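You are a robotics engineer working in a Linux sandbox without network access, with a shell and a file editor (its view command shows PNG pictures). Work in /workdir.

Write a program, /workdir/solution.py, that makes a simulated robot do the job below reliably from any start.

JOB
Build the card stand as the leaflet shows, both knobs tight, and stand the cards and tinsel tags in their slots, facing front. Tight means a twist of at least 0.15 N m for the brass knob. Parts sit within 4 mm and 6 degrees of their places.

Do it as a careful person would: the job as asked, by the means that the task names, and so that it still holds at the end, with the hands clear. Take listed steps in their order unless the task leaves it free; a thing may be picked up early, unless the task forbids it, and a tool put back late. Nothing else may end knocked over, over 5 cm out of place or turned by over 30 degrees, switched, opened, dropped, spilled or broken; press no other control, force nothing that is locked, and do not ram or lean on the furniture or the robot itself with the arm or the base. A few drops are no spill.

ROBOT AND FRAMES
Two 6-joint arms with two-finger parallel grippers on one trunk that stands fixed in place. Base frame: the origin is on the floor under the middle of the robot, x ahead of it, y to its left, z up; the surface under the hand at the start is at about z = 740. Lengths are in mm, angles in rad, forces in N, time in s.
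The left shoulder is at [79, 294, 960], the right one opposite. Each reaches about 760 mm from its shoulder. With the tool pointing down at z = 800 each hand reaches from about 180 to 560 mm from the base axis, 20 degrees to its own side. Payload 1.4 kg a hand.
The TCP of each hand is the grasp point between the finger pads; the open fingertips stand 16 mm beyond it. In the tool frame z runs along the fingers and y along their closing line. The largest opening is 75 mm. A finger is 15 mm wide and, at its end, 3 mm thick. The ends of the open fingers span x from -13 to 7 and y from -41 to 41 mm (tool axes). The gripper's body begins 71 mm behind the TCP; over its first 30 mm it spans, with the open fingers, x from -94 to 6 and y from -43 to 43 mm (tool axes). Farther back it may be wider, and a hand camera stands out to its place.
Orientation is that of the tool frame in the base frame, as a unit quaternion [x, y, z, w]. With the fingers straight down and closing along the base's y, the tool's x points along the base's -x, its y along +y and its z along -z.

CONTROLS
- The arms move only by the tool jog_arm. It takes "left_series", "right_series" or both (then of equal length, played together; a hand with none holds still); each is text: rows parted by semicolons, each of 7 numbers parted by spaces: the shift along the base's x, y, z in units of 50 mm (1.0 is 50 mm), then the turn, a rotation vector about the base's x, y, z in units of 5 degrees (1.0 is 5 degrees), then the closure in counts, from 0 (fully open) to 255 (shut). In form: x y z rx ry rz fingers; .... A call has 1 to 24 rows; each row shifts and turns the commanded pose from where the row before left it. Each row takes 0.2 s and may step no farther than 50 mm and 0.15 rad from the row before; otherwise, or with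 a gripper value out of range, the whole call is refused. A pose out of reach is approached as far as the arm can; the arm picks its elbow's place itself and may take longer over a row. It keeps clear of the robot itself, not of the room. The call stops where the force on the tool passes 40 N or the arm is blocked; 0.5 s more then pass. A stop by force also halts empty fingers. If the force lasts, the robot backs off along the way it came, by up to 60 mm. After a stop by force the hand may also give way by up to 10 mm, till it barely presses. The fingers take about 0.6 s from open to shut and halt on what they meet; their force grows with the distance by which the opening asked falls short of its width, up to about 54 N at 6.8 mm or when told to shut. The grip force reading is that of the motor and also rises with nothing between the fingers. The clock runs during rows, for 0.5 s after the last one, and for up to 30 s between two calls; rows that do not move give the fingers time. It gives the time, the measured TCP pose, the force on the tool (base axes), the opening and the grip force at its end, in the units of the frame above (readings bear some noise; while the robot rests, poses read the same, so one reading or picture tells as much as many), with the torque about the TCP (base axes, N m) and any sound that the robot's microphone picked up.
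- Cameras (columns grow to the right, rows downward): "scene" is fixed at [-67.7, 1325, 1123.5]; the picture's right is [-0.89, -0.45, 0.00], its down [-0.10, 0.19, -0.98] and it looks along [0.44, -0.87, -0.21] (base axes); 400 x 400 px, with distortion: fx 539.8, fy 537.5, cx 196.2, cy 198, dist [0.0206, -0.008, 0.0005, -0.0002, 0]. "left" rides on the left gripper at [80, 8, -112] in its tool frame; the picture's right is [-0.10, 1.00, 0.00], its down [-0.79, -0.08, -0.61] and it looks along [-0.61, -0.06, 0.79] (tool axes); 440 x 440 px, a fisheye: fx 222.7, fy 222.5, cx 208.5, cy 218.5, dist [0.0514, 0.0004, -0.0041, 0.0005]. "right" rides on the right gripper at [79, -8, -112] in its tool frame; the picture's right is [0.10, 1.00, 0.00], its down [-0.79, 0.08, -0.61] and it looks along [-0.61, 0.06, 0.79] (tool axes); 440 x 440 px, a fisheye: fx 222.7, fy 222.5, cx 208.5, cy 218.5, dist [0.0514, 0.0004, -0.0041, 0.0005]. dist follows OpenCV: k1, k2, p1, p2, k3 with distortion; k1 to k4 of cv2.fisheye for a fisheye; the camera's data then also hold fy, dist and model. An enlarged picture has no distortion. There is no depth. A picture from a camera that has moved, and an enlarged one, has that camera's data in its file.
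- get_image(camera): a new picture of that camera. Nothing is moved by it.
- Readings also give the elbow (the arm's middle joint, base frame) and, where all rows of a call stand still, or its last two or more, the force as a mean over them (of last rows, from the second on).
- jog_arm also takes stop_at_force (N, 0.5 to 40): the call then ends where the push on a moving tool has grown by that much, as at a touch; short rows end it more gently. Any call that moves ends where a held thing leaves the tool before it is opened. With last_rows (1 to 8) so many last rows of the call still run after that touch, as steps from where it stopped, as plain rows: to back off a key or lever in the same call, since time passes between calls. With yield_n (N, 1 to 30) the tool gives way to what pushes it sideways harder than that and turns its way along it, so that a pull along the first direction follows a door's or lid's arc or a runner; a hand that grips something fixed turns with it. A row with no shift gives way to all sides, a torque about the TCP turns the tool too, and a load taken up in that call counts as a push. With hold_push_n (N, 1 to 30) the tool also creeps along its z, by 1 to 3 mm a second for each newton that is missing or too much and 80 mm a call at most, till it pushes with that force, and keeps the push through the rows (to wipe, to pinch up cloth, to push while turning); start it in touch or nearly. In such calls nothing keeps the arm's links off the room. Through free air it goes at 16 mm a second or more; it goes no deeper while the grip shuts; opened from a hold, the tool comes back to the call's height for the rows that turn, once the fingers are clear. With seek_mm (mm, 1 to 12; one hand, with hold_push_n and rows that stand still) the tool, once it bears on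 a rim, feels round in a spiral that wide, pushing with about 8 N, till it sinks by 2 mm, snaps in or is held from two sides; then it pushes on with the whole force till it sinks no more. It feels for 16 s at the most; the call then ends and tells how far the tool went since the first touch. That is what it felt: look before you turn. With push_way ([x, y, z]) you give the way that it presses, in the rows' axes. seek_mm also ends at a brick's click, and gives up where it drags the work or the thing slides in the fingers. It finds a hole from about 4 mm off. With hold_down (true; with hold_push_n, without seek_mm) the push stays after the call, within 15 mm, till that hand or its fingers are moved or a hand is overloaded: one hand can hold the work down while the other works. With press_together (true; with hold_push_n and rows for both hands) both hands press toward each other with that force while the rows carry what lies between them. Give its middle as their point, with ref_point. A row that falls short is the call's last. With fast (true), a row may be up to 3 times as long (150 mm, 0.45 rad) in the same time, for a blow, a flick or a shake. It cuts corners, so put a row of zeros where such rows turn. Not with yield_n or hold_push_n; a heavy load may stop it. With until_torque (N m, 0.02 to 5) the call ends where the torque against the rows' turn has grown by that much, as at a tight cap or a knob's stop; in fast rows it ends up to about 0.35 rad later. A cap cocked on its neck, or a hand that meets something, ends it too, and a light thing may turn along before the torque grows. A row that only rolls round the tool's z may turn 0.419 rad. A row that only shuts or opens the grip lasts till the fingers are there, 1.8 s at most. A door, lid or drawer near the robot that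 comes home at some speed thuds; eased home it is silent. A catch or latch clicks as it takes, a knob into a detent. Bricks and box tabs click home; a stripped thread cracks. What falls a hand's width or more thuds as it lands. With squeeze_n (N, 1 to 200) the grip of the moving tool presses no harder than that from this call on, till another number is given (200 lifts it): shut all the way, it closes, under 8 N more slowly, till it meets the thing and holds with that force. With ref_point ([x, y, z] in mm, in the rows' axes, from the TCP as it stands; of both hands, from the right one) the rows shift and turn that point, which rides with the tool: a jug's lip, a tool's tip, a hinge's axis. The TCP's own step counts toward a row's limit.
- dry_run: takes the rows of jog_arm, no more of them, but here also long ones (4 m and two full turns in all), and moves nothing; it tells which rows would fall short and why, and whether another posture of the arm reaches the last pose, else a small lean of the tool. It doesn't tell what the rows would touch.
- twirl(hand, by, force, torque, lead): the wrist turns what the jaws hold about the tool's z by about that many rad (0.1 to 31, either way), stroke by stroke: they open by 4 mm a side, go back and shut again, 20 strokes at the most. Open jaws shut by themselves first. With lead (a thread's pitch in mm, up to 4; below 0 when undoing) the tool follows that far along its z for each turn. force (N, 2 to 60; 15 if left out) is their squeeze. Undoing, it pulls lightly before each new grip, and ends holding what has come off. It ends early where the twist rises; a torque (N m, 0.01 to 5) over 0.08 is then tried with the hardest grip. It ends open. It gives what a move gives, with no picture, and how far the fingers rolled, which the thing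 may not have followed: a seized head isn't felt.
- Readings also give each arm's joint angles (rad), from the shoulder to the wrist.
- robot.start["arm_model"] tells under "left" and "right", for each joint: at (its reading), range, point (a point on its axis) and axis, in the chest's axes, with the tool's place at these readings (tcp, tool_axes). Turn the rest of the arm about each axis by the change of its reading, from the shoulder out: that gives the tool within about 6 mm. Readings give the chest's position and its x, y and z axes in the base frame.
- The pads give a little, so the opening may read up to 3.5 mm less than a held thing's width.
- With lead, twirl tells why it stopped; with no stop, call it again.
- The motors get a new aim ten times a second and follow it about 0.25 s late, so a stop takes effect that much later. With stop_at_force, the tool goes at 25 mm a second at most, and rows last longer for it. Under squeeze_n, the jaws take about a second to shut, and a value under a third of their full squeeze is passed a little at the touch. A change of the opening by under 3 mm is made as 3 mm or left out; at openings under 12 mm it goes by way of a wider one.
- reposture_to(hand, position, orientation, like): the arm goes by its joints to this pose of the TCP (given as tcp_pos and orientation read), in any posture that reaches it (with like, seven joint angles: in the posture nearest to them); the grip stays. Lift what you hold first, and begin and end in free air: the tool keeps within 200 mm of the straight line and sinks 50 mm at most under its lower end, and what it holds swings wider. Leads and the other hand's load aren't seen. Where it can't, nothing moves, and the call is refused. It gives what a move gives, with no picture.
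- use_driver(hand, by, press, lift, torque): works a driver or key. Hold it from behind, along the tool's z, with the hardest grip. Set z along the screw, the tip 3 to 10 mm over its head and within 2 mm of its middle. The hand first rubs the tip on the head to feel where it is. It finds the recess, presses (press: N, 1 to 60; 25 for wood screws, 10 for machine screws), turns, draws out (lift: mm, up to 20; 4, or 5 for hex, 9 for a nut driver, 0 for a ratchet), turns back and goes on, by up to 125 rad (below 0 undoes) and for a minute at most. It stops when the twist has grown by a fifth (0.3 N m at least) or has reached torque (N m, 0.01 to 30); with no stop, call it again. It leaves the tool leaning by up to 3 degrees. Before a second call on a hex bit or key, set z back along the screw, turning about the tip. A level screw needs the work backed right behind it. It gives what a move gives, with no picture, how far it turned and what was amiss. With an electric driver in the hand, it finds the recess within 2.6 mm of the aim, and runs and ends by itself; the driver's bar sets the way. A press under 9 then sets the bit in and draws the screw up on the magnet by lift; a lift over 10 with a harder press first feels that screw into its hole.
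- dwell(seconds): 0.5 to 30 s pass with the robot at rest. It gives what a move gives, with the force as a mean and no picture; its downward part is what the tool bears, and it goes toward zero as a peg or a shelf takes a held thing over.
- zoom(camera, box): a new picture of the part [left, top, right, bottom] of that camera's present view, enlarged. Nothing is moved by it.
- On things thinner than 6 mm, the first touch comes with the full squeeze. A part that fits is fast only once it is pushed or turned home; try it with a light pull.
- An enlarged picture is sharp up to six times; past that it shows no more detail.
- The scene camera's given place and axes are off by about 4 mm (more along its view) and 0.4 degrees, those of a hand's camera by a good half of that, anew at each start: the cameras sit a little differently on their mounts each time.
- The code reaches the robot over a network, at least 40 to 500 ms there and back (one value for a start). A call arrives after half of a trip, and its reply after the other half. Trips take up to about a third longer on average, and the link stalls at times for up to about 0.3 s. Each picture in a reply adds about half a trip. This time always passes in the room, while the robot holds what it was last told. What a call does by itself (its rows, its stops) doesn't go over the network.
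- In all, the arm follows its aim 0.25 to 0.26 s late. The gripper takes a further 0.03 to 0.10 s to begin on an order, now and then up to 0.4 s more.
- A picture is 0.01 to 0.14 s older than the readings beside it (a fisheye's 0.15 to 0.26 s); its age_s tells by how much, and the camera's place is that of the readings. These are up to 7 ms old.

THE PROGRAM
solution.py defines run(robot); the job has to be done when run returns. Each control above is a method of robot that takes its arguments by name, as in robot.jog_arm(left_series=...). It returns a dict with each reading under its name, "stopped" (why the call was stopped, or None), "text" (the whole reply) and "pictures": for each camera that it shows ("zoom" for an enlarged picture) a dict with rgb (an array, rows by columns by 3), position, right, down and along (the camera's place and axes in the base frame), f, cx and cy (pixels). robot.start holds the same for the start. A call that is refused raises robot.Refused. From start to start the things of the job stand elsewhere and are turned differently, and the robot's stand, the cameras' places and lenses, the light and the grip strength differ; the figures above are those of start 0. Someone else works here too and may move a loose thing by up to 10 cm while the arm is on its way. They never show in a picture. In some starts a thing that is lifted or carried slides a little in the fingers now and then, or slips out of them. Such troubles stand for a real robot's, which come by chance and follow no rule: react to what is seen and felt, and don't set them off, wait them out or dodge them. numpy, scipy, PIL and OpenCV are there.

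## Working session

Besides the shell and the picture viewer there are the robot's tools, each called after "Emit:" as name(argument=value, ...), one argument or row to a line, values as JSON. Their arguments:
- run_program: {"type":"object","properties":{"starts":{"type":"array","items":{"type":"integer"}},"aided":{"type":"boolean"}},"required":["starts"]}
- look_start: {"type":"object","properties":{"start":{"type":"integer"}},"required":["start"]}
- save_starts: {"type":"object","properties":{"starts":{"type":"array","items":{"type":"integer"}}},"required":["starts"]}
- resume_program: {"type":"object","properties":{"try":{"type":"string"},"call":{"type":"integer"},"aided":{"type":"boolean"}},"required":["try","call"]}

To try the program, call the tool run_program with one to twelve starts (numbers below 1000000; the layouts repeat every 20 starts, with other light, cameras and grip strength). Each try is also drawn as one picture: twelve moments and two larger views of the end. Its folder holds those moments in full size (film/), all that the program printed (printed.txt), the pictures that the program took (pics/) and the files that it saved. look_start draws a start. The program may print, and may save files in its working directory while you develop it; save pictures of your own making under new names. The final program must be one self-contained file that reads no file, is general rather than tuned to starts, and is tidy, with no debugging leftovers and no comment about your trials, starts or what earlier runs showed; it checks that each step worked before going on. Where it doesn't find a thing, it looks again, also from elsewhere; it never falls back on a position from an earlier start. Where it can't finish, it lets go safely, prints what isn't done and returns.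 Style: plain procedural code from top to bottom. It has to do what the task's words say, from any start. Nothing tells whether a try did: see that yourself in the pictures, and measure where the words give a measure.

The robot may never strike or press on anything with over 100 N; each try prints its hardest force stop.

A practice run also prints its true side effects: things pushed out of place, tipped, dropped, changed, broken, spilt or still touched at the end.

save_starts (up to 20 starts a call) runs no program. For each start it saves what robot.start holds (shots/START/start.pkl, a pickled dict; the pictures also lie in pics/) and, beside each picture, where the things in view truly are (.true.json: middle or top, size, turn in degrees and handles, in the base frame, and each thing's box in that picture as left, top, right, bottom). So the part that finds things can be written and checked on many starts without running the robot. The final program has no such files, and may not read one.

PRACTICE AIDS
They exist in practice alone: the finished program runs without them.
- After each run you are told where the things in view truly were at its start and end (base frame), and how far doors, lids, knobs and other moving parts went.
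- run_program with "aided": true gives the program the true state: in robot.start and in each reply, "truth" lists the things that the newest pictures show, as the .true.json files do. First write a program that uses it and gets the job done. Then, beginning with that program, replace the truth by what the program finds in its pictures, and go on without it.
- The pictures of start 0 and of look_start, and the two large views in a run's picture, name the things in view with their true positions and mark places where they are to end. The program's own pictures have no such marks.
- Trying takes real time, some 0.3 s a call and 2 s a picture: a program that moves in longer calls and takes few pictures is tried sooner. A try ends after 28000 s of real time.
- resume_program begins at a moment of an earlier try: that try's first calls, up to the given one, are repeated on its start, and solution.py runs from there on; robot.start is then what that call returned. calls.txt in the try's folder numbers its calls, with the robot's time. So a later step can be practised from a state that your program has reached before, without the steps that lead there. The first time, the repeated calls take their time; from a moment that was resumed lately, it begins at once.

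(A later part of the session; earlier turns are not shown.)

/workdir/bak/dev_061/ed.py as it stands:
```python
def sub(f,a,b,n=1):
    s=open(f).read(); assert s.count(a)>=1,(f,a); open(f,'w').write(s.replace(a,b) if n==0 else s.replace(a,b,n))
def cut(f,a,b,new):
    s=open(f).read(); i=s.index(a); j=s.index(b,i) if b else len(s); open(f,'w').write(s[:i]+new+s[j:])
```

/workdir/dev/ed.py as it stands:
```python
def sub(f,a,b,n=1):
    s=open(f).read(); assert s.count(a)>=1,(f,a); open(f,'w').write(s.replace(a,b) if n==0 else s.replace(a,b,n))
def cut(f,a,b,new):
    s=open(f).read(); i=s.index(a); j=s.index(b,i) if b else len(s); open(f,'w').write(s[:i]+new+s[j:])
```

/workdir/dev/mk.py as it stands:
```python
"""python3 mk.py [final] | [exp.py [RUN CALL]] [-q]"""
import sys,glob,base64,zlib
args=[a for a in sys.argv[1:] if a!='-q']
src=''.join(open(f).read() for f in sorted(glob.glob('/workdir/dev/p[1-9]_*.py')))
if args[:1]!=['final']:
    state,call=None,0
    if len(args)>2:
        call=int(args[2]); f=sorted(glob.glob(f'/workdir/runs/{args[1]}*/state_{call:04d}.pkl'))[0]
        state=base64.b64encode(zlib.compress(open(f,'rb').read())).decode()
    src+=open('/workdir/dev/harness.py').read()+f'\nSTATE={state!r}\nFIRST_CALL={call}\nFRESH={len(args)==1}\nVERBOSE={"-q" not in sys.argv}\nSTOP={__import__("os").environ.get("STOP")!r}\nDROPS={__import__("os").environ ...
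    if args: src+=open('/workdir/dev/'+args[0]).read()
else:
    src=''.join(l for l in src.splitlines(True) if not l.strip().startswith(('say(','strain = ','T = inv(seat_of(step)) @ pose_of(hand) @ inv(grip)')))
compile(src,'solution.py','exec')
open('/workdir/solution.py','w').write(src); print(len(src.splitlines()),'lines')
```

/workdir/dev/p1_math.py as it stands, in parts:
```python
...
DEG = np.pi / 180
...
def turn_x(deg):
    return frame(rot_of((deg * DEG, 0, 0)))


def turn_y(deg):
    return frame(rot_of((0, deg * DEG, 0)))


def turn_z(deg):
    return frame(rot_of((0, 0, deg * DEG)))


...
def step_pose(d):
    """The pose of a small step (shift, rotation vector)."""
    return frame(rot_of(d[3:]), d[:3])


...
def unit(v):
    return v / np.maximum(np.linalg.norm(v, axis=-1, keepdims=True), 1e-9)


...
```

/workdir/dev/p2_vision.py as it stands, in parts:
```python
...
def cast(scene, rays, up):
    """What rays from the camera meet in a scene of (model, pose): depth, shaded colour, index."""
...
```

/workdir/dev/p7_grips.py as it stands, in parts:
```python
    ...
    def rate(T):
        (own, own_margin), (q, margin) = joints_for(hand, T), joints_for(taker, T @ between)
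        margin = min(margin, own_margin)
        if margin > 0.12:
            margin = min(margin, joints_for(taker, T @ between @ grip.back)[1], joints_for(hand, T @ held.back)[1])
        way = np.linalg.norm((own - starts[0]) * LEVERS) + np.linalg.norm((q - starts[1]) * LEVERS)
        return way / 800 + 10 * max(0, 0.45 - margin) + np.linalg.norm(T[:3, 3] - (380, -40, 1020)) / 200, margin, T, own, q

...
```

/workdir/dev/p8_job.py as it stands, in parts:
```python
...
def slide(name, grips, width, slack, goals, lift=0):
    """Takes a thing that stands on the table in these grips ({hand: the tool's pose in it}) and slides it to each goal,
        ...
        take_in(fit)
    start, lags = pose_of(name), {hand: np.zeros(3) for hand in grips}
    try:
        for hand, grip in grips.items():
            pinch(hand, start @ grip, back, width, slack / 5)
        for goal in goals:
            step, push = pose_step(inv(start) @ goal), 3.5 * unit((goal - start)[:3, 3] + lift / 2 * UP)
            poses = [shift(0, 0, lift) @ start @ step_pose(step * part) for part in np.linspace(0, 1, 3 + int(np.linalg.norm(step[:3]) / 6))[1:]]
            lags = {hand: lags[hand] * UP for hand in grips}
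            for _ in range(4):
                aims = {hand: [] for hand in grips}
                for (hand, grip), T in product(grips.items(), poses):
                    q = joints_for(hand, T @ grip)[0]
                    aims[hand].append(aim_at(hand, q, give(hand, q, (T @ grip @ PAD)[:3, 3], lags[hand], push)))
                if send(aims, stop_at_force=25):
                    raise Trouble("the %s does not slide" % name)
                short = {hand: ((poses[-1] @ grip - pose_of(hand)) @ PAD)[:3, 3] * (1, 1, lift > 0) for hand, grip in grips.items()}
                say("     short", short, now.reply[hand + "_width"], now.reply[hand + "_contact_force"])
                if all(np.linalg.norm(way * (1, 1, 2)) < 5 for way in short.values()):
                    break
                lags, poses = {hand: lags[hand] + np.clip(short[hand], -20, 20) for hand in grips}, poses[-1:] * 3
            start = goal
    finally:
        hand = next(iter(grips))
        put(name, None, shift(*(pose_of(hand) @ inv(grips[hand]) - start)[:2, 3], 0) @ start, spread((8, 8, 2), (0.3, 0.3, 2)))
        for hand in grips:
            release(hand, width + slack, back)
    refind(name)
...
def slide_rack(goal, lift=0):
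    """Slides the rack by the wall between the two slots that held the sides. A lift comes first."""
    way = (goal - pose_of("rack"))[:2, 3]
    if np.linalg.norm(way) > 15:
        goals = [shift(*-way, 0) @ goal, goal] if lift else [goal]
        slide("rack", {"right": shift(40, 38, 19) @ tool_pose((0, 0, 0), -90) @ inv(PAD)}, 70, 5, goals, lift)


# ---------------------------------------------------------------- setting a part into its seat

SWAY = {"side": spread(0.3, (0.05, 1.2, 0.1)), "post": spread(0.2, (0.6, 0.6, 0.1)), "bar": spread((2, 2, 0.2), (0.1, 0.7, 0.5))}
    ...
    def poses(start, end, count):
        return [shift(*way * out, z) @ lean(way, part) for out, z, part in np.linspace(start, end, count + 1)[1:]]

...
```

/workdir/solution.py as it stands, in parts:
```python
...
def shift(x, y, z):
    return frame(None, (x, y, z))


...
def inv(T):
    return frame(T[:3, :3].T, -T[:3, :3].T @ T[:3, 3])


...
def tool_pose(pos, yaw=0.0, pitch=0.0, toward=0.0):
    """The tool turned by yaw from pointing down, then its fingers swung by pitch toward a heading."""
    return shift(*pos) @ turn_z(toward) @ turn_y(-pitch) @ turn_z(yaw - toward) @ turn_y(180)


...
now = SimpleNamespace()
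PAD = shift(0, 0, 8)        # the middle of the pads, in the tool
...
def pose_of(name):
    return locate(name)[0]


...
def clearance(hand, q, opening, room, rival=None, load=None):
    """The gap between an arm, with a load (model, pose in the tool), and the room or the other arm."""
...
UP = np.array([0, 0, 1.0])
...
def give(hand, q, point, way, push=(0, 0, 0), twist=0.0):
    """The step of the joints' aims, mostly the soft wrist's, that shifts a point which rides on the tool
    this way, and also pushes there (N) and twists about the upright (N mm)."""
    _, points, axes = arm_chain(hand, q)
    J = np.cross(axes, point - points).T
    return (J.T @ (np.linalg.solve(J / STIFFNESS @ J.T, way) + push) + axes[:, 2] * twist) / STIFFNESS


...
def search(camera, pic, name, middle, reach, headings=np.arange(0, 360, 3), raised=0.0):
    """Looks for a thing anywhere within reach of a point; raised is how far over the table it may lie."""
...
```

```bash
cd /workdir/dev; for r in 063_start176 061_start166 061_start163 059_start147; do echo $r; awk '/slide rack/{n++} n>=1' /workdir/runs/$r/say.txt | grep "slide rack\|short\|STOPPED\|TROUBLE rack" | sed 's/  */ /g; s/array//g; s/\[ /[/g' | cut -c1-120; done; echo; for f in /workdir/runs/06[13]_*/say.txt; do echo $(basename $(dirname $f)) $(grep "slide rack" $f | sed 's/array//g; s/  */ /g; s/.*slide rack//; s/, *-[0-9. ]*\]/]/g; s/[][()]//g' | tr '\n' '|'); done
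```

```text
063_start176
 726 slide rack [([235. , -336.3])]
 733 short {'right': ([-2.3, -3.6, -0. ])} 69.9 [9.5, 0.0, -1.2]
1100 slide rack [([239. , -333.1]), ([303. , -336.3])]
1109 short {'right': ([2.7, -1.4, 6.1])} 69.9 [-1.2, -0.6, -7.5]
1110 short {'right': ([5.2, -0.4, 1.3])} 69.9 [1.9, 0.2, -9.4]
1111 short {'right': ([4.4, 0.1, 1.3])} 69.9 [1.2, 0.5, -8.6]
1112 short {'right': ([4.4, 0.1, 1. ])} 69.9 [-0.2, -0.4, -9.3]
1113 short {'right': ([1.2, 7.3, 2.7])} 70.2 [-5.6, 0.1, -9.1]
1114 STOPPED stopped in row 3 (right hand): the held thing left the tool; the commanded pose is now the measured one
1117 TROUBLE rack the rack does not slide
061_start166
 756 slide rack [([235., -339.])]
 764 short {'right': ([-1.1, 1. , 0. ])} 69.9 [7.7, 1.0, -2.5]
1104 slide rack [([239.6, -338.1]), ([325.9, -339. ])]
1112 short {'right': ([2.7, -2.2, 6.9])} 69.9 [0.7, -0.2, -8.0]
1113 short {'right': ([4. , -2.1, 1.8])} 69.9 [1.7, 0.4, -9.6]
1114 short {'right': ([4.5, -1.5, -0.2])} 69.9 [2.0, 0.4, -9.3]
1115 short {'right': ([7. , 3.5, 2.7])} 69.9 [-6.0, -0.2, -5.1]
1116 STOPPED stopped in row 3 (right hand): the held thing left the tool; the commanded pose is now the measured one
1119 TROUBLE rack the rack does not slide
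1123 slide rack [([395.5, -343.6]), ([325.9, -339. ])]
1125 TROUBLE rack the rack is not where it was
061_start163
1004 slide rack [([235. , -283.1])]
1012 short {'right': ([-3.6, 1.8, -0. ])} 70.0 [7.0, -0.9, -2.1]
1383 slide rack [([243. , -284.2]), ([392.2, -283.1])]
1390 short {'right': ([2.3, -1. , 4.8])} 70.0 [-1.0, -0.2, -6.0]
1391 short {'right': ([2. , -0.6, 2. ])} 70.0 [0.9, 0.2, -8.8]
1392 STOPPED stopped in row 24 (right hand): the held thing left the tool; the commanded pose is now the measured one
1395 TROUBLE rack the rack does not slide
059_start147
 685 slide rack [([235. , -385.4])]
 692 short {'right': ([-6.3, 1.7, 0. ])} 69.8 [6.8, -0.3, -1.3]
 696 TROUBLE rack the rack does not slide
1021 slide rack [([241.8, -386.8]), ([366.7, -385.4])]
1028 short {'right': ([1.4, -3.4, 6.7])} 69.8 [-1.5, -0.9, -6.1]
1029 short {'right': ([4.8, -2.7, 1.4])} 69.8 [1.2, 1.4, -9.9]
1030 short {'right': ([4.5, -2.3, 0.9])} 69.8 [1.0, 1.3, -10.2]
1031 short {'right': ([4.3, -1.7, 0.1])} 69.8 [0.6, 0.0, -10.4]
1032 short {'right': ([3.2, 3.5, 6.7])} 70.2 [-6.8, 0.3, -5.4]
1033 short {'right': ([-0.9, 2.8, 5. ])} 69.8 [-2.3, 0.5, -9.5]
1034 short {'right': ([-2.2, 1.4, 2.4])} 69.8 [-3.8, 0.7, -8.9]
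1035 short {'right': ([-2.3, 1.1, 2.2])} 69.8 [-2.8, 0.1, -9.8]

061_start156 235. | 242.7, 301.9|
061_start157 235. | 241.1, 332.3|
061_start158
061_start159 235. | 221.3, 257.6|
061_start160 235. | 242.1, 321.5|
061_start161 235. | 241.5, 390.6| 308.4, 390.6|
061_start162 235. | 238.5, 394.6|
061_start163 235. | 243. , 392.2|
061_start164 235.| 239.4, 350.6|
061_start165
061_start166 235.| 239.6, 325.9| 395.5, 325.9|
061_start167 235. | 239.1, 360.2| 318.2, 360.2|
063_start168 235. | 240.5, 349.5|
063_start169 235. |
063_start170 235. | 237.9, 317. |
063_start171 235. | 236.1, 349.5|
063_start172
063_start173
063_start174 235. | 239.4, 393.1| 312.2, 393.1|
063_start175 235. | 239.6, 351.2|
063_start176 235. | 239. , 303. |
063_start177 235. | 240.6, 334.1|
063_start178
063_start179 235.| 238.6, 256.3|
```

```bash
cd /workdir/dev; cat > _e.py <<'EOF'
from ed import sub
sub('p8_job.py', '''    """Slides the rack by the wall between the two slots that held the sides. A lift comes first."""
    way = (goal - pose_of("rack"))[:2, 3]
    if np.linalg.norm(way) > 15:
        goals = [shift(*-way, 0) @ goal, goal] if lift else [goal]
        slide("rack", {"right": shift(40, 38, 19) @ tool_pose((0, 0, 0), -90) @ inv(PAD)}, 70, 5, goals, lift)
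''', '''    """Slides the rack by the wall between the two slots that held the sides. A lift comes first.
    The heavy rack creeps out of fingers that lift it, so it then goes in short stages."""
    grips = {"right": shift(40, 38, 19) @ tool_pose((0, 0, 0), -90) @ inv(PAD)}
    for stages in range(1 + int(np.linalg.norm((goal - pose_of("rack"))[:2, 3]) / 75) * (lift > 0), 0, -1):
        way = (goal - pose_of("rack"))[:2, 3]
        if np.linalg.norm(way) > 15:
            here, there = (shift(*-way * part, 0) @ goal for part in (1, 1 - 1 / stages))
            slide("rack", grips, 70, 5, [here, there] if lift else [there], lift)
''')
sub('p8_job.py', '''                short = {hand: ((poses[-1] @ grip - pose_of(hand)) @ PAD)[:3, 3] * (1, 1, lift > 0) for hand, grip in grips.items()}
''', '''                short = {hand: ((poses[-1] @ grip - pose_of(hand)) @ PAD)[:3, 3] * (1, 1, rising) for hand, grip in grips.items()}
''')
sub('p8_job.py', '''                if all(np.linalg.norm(way * (1, 1, 2)) < 5 for way in short.values()):
''', '''                if all(np.linalg.norm(way * (1, 1, 2)) < 5 + lift / 3 for way in short.values()):
''')
sub('p8_job.py', '''            lags = {hand: lags[hand] * UP for hand in grips}
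''', '''            lags, rising = {hand: lags[hand] * UP for hand in grips}, lift > 0 and goal is goals[0]
''')
EOF
python3 _e.py; rm _e.py; sed -n '/^def slide(/,/^def stops_for/p' p8_job.py; python3 mk.py final; grep -n "say(\|pretty\|traceback\|DEV\|truth\|open(" /workdir/solution.py; awk 'length>140' /workdir/solution.py | wc -l; sed -n 1,30p /workdir/solution.py
```

```text
def slide(name, grips, width, slack, goals, lift=0):
    """Takes a thing that stands on the table in these grips ({hand: the tool's pose in it}) and slides it to each goal,
    with the held end raised by so many mm."""
    back = shift(0, 0, -40)
    for hand, grip in grips.items():
        now.arms[hand].opening = width + slack
        travel(hand, joints_for(hand, pose_of(name) @ grip @ back)[0], alone=len(grips) > 1 and hand == HANDS[1])
        fit = fit_thing(hand, take_picture(hand), name, whole=True)
        say("   close look", fit.matched, pretty(fit.step))
        if not fit.good or fit.matched < 0.6 - 0.015 * now.whim:
            raise Trouble("the %s is not where it was" % name)
        take_in(fit)
    start, lags = pose_of(name), {hand: np.zeros(3) for hand in grips}
    try:
        for hand, grip in grips.items():
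            pinch(hand, start @ grip, back, width, slack / 5)
        for goal in goals:
            step, push = pose_step(inv(start) @ goal), 3.5 * unit((goal - start)[:3, 3] + lift / 2 * UP)
            poses = [shift(0, 0, lift) @ start @ step_pose(step * part) for part in np.linspace(0, 1, 3 + int(np.linalg.norm(step[:3]) / 6))[1:]]
            lags, rising = {hand: lags[hand] * UP for hand in grips}, lift > 0 and goal is goals[0]
            for _ in range(4):
                aims = {hand: [] for hand in grips}
                for (hand, grip), T in product(grips.items(), poses):
                    q = joints_for(hand, T @ grip)[0]
                    aims[hand].append(aim_at(hand, q, give(hand, q, (T @ grip @ PAD)[:3, 3], lags[hand], push)))
                if send(aims, stop_at_force=25):
                    raise Trouble("the %s does not slide" % name)
                short = {hand: ((poses[-1] @ grip - pose_of(hand)) @ PAD)[:3, 3] * (1, 1, rising) for hand, grip in grips.items()}
                say("     short", short, now.reply[hand + "_width"], now.reply[hand + "_contact_force"])
                if all(np.linalg.norm(way * (1, 1, 2)) < 5 + lift / 3 for way in short.values()):
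                    break
                lags, poses = {hand: lags[hand] + np.clip(short[hand], -20, 20) for hand in grips}, poses[-1:] * 3
            start = goal
    finally:
        hand = next(iter(grips))
        put(name, None, shift(*(pose_of(hand) @ inv(grips[hand]) - start)[:2, 3], 0) @ start, spread((8, 8, 2), (0.3, 0.3, 2)))
        for hand in grips:
            release(hand, width + slack, back)
    refind(name)


def stops_for_base():
2499 lines
610:def arm_truth(hand, q):
632:        T, slope[:, now.arms[name].at] = arm_truth(name, q)
921:    T, slope = arm_truth(hand, guess)
7
import re
from functools import lru_cache
from itertools import product
from types import SimpleNamespace

import cv2
import numpy as np
from scipy.linalg import block_diag
from scipy.sparse.csgraph import dijkstra
from scipy.spatial import ConvexHull
from scipy.spatial.transform import Rotation
from scipy.ndimage import gaussian_filter1d, maximum_filter

HANDS = ("left", "right")
TABLE_Z = 740.0
DEG = np.pi / 180


# ---------------------------------------------------------------- poses (4 x 4, mm)

def frame(rot=None, pos=(0, 0, 0)):
    T = np.eye(4)
    if rot is not None:
        T[:3, :3] = rot
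    T[:3, 3] = pos
    return T


def rot_of(vector):
    return cv2.Rodrigues(np.asarray(vector, float))[0]
```

```bash
cd /workdir/dev; cat > chk.py <<'EOF'
import ast,builtins,re,collections
src=open('/workdir/solution.py').read(); tree=ast.parse(src)
words=collections.Counter(n.id for n in ast.walk(tree) if isinstance(n,ast.Name) and isinstance(n.ctx,ast.Load))
top=set()
for n in tree.body:
    if isinstance(n,(ast.FunctionDef,ast.ClassDef)): top.add(n.name)
    elif isinstance(n,(ast.Import,ast.ImportFrom)): top|={(a.asname or a.name).split('.')[0] for a in n.names}
    else: top|={m.id for m in ast.walk(n) if isinstance(m,ast.Name) and isinstance(m.ctx,ast.Store)}
print('unused top:',[t for t in top if not words[t]])
for f in tree.body:
    if isinstance(f,ast.FunctionDef):
        st={m.id for m in ast.walk(f) if isinstance(m,ast.Name) and isinstance(m.ctx,ast.Store)}
        ar={a.arg for g in ast.walk(f) if isinstance(g,(ast.FunctionDef,ast.Lambda)) for a in g.args.args+g.args.kwonlyargs+[x for x in (g.args.vararg,g.args.kwarg) if x]}
        ar|={g.name for g in ast.walk(f) if isinstance(g,(ast.FunctionDef,ast.ExceptHandler)) and g is not f and g.name}
        ld={m.id for m in ast.walk(f) if isinstance(m,ast.Name) and isinstance(m.ctx,ast.Load)}
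        un=(st|ar)-ld-{'_'}; ud=ld-st-ar-top-set(dir(builtins))
        if un or ud: print(f.name,'unused',un,'undefined',ud)
attrs=collections.Counter(n.attr for n in ast.walk(tree) if isinstance(n,ast.Attribute) and isinstance(n.ctx,ast.Load))
for n in ast.walk(tree):
    if isinstance(n,ast.Call) and getattr(n.func,'id','')=='SimpleNamespace':
        for k in n.keywords:
            if k.arg and not attrs[k.arg]: print('unread field',k.arg,n.lineno)
for i,l in enumerate(src.splitlines(),1):
    if len(l)>140: print(i,len(l),l.strip()[:60])
    if re.search(r'(#|""").*\b(start \d|trial|run \d|earlier|layout|debug|test|tried|practice)',l,re.I): print('COMMENT',i,l.strip())
EOF
python3 chk.py; grep -n "print(" /workdir/solution.py
```

```text
unused top: ['run']
unread field colour 1109
285 141 (depth_minus, minus, hit_minus), (depth_plus, plus, hit_plus
1481 142 for middle, face, angle, flip in product((shift(0, -40, 100)
1482 145 pose = middle @ turn_y(face) @ shift(2.5 - 7 * abs(np.sin(an
1566 142 found.append(rate(tool_pose(now.rng.uniform((280, -250, 900)
1663 148 if min(margin, over_margin) > 0.1 and all(clearance(hand, at
1898 145 poses = [shift(0, 0, lift) @ start @ step_pose(step * part) 
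1966 143 extras.append(give(hand, path[-1], (seat @ pose)[:3, 3], sea
2445:            print("%s: %s" % (name, trouble))
2495:        print(trouble)
2499:    print("Not done: " + ", ".join(undone) if undone else "The stand is built and all cards and tags are in.")
```

```bash
cd /workdir/dev; for n in 285 1481 1482 1566 1663 1966; do sed -n "${n}p" /workdir/solution.py; done; grep -n "\.colour\|colour=" p*.py harness.py | cut -c1-140; grep -n '#' /workdir/solution.py | grep -v -- "-----" | sed 's/.*# //' | cut -c1-130 | head -80
```

```text
    (depth_minus, minus, hit_minus), (depth_plus, plus, hit_plus) = [cast(scene, unit(rays + s * aside / pic["f"]), up) for s in (-0.5, 0.5)]
        for middle, face, angle, flip in product((shift(0, -40, 100), shift(0, 54, 20) @ turn_x(90)), (0, 180), range(-30, 31, 15), (0, 180)):
            pose = middle @ turn_y(face) @ shift(2.5 - 7 * abs(np.sin(angle * DEG)), 0, 0) @ turn_y(90 + angle) @ turn_z(flip) @ shift(0, 0, -16)
        found.append(rate(tool_pose(now.rng.uniform((280, -250, 900), (500, 150, 1150)), toward + now.rng.uniform(-120, 120), pitch, toward)))
        if min(margin, over_margin) > 0.1 and all(clearance(hand, at, 50, room, None, (model, held)) > least for at, least in ((q, 0), (over, 16))):
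        extras.append(give(hand, path[-1], (seat @ pose)[:3, 3], seat[:3, :3] @ way, seat[:3, :3] @ force, twist * np.sin(0.6 * phase) * fade))
p2_vision.py:12:    return dict(points=points, planes=planes, edges=[] if kind == "rough" else edges, colour=colour, kind=kind)
p6_look.py:57:                           information=information, matched=matched, weight=weight, colour=colour, whole=whole and len(group) 
harness.py:61:        say("   %s %-11s m%.2f w%4.1f c%.2f %s %s" % (camera[0], name, fit.matched, fit.weight, fit.colour, pretty(fit.step), 
never quite straight
a shadow can turn their contrast round
a part seen edge-on gets points down its face
A part's model has x through its thickness, y along its length and z up from its foot.
One Kalman filter holds the errors of both arms and the pose of each thing and camera on its parent.
the middle of the pads, in the tool
joint offsets
give for each N m
shoulder, forearm
the rest; changes with posture
about how far the hand goes for a rad of each joint
the folded arm brings the camera near to the upper arm
friction holds each joint within this of its aim
N mm a rad
A miss is put down to the joints' sag, but to a shift of the aim where that would take much sag.
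the rack has slots
a hand sees what it holds edge-on
it may have fallen onto other things
Leaning forward within the slot's play keeps the hand off the cards behind.
the fingers have little room, and feel to and fro for it
it is hidden from here
this eases the wrist at the top bar
a look from farther off keeps the close one from being misread
the next try allows for where the corner has come down
its own notches are not yet over the sides, which sway along with it
it has turned in the fingers
The top bar is too high for a hand that points straight down, so the slanted hand circles round the stud.
well away from the fingers' straight edge, over which a round knob would pop out
as read, with about 0.08 N m of the joints' friction
it stands on the stud's tip: feel round
a new attempt grips lower
it turns no farther, yet is not seen to be down
the posts sway with the bar now, and show best where its holes are
it may have stayed in its seat, or where it was taken
a new attempt prefers other grips
the posts have gone in close behind the rails
the leaflet leaves the order in the blue rail free
lifted, since its front may hang over the table's edge
```

```bash
cd /workdir/dev; cat > _e.py <<'EOF'
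from ed import sub
sub('p2_vision.py', '''    (depth_minus, minus, hit_minus), (depth_plus, plus, hit_plus) = [cast(scene, unit(rays + s * aside / pic["f"]), up) for s in (-0.5, 0.5)]
''', '''    depth_minus, minus, hit_minus = cast(scene, unit(rays - 0.5 * aside / pic["f"]), up)
    depth_plus, plus, hit_plus = cast(scene, unit(rays + 0.5 * aside / pic["f"]), up)
''')
sub('p7_grips.py', '''        for middle, face, angle, flip in product((shift(0, -40, 100), shift(0, 54, 20) @ turn_x(90)), (0, 180), range(-30, 31, 15), (0, 180)):
            pose = middle @ turn_y(face) @ shift(2.5 - 7 * abs(np.sin(angle * DEG)), 0, 0) @ turn_y(90 + angle) @ turn_z(flip) @ shift(0, 0, -16)
''', '''        middles = shift(0, -40, 100), shift(0, 54, 20) @ turn_x(90)
        for middle, face, angle, flip in product(middles, (0, 180), range(-30, 31, 15), (0, 180)):
            tips = middle @ turn_y(face) @ shift(2.5 - 7 * abs(np.sin(angle * DEG)), 0, 0)
            pose = tips @ turn_y(90 + angle) @ turn_z(flip) @ shift(0, 0, -16)
''')
sub('p7_grips.py', '''        found.append(rate(tool_pose(now.rng.uniform((280, -250, 900), (500, 150, 1150)), toward + now.rng.uniform(-120, 120), pitch, toward)))
''', '''        spot = now.rng.uniform((280, -250, 900), (500, 150, 1150))
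        found.append(rate(tool_pose(spot, toward + now.rng.uniform(-120, 120), pitch, toward)))
''')
sub('p7_grips.py', '''        if min(margin, over_margin) > 0.1 and all(clearance(hand, at, 50, room, None, (model, held)) > least for at, least in ((q, 0), (over, 16))):
''', '''        if min(margin, over_margin) > 0.1 and all(clearance(hand, at, 50, room, None, (model, held)) > least
                                                  for at, least in ((q, 0), (over, 16))):
''')
sub('p8_job.py', '''            poses = [shift(0, 0, lift) @ start @ step_pose(step * part) for part in np.linspace(0, 1, 3 + int(np.linalg.norm(step[:3]) / 6))[1:]]
''', '''            parts = np.linspace(0, 1, 3 + int(np.linalg.norm(step[:3]) / 6))[1:]
            poses = [shift(0, 0, lift) @ start @ step_pose(step * part) for part in parts]
''')
sub('p8_job.py', '''        extras.append(give(hand, path[-1], (seat @ pose)[:3, 3], seat[:3, :3] @ way, seat[:3, :3] @ force, twist * np.sin(0.6 * phase) * fade))
''', '''        torque = twist * np.sin(0.6 * phase) * fade
        extras.append(give(hand, path[-1], (seat @ pose)[:3, 3], seat[:3, :3] @ way, seat[:3, :3] @ force, torque))
''')
sub('p6_look.py', "weight=weight, colour=colour, whole", "weight=weight, whole")
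sub('harness.py', '''m%.2f w%4.1f c%.2f %s %s" % (camera[0], name, fit.matched, fit.weight, fit.colour, ''', '''m%.2f w%4.1f %s %s" % (camera[0], name, fit.matched, fit.weight, ''')
sub('p1_math.py', '''import re
''', '''"""Builds the card stand as the leaflet shows, and stands the cards and tinsel tags in it.

Models of the parts are fitted to the pictures of the hand cameras. A filter joins these fits and learns the arms' errors.
Each part is gripped, measured over its seat, felt into it and looked at again; a step that fails is done anew.
"""
import re
''')
sub('p1_math.py', '''from scipy.sparse.csgraph import dijkstra
from scipy.spatial import ConvexHull
from scipy.spatial.transform import Rotation
from scipy.ndimage import gaussian_filter1d, maximum_filter
''', '''from scipy.ndimage import gaussian_filter1d, maximum_filter
from scipy.sparse.csgraph import dijkstra
from scipy.spatial import ConvexHull
from scipy.spatial.transform import Rotation
''')
EOF
python3 _e.py; rm _e.py; python3 mk.py final; python3 chk.py; grep -n "middles = shift" -B3 -A6 p7_grips.py | cut -c1-150; grep -n "spot = now.rng" -B4 -A3 p7_grips.py | cut -c1-150; grep -n "depth_minus, minus" -B2 -A3 p2_vision.py | cut -c1-140; mkdir -p /workdir/bak/final_066; cp p[1-9]_*.py harness.py /workdir/solution.py /workdir/bak/final_066/; rm -rf /workdir/runs/046_* /workdir/runs/05[2-7]_*
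```

```text
2511 lines
unused top: ['run']
51-            if gap(hand[:4], model["blocks"]) > 12 and gap(hand[4:], model["blocks"]) > 1:
52-                grips.append(make_grip(kind, pose, width, cost, len(grips)))
53-    if kind == "side":
54:        middles = shift(0, -40, 100), shift(0, 54, 20) @ turn_x(90)
55-        for middle, face, angle, flip in product(middles, (0, 180), range(-30, 31, 15), (0, 180)):
56-            tips = middle @ turn_y(face) @ shift(2.5 - 7 * abs(np.sin(angle * DEG)), 0, 0)
57-            pose = tips @ turn_y(90 + angle) @ turn_z(flip) @ shift(0, 0, -16)
58-            grips.append(make_grip(kind, pose, 40, EDGE_COST + abs(angle) / 10, len(grips)))
59-    return grips
60-
137-
138-    found = [rate(T) for T in now.meetings[hand]]
139-    for _ in range(300):
140-        toward, pitch = -SIDE[hand] * now.rng.uniform(-20, 110), now.rng.uniform(0, 110)
141:        spot = now.rng.uniform((280, -250, 900), (500, 150, 1150))
142-        found.append(rate(tool_pose(spot, toward + now.rng.uniform(-120, 120), pitch, toward)))
143-    for size in (1.0, 0.5):
144-        found.sort(key=lambda f: f[0])
128-    keep = keep[cast(scene, unit(P[keep]), up)[0] > np.linalg.norm(P[keep], axis=1) - 0.4]
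129-    rays, aside = unit(P[keep]), unit(np.cross(P[keep], way[keep]))
130:    depth_minus, minus, hit_minus = cast(scene, unit(rays - 0.5 * aside / pic["f"]), up)
131-    depth_plus, plus, hit_plus = cast(scene, unit(rays + 0.5 * aside / pic["f"]), up)
132-    contrast = np.linalg.norm(plus - minus, axis=1) / (np.linalg.norm(plus + minus, axis=1) + 1)
133-    pale = np.all([side.min(1) > 0.81 * side.max(1) for side in (plus, minus)], axis=0)      # a shadow can turn their contrast round
```

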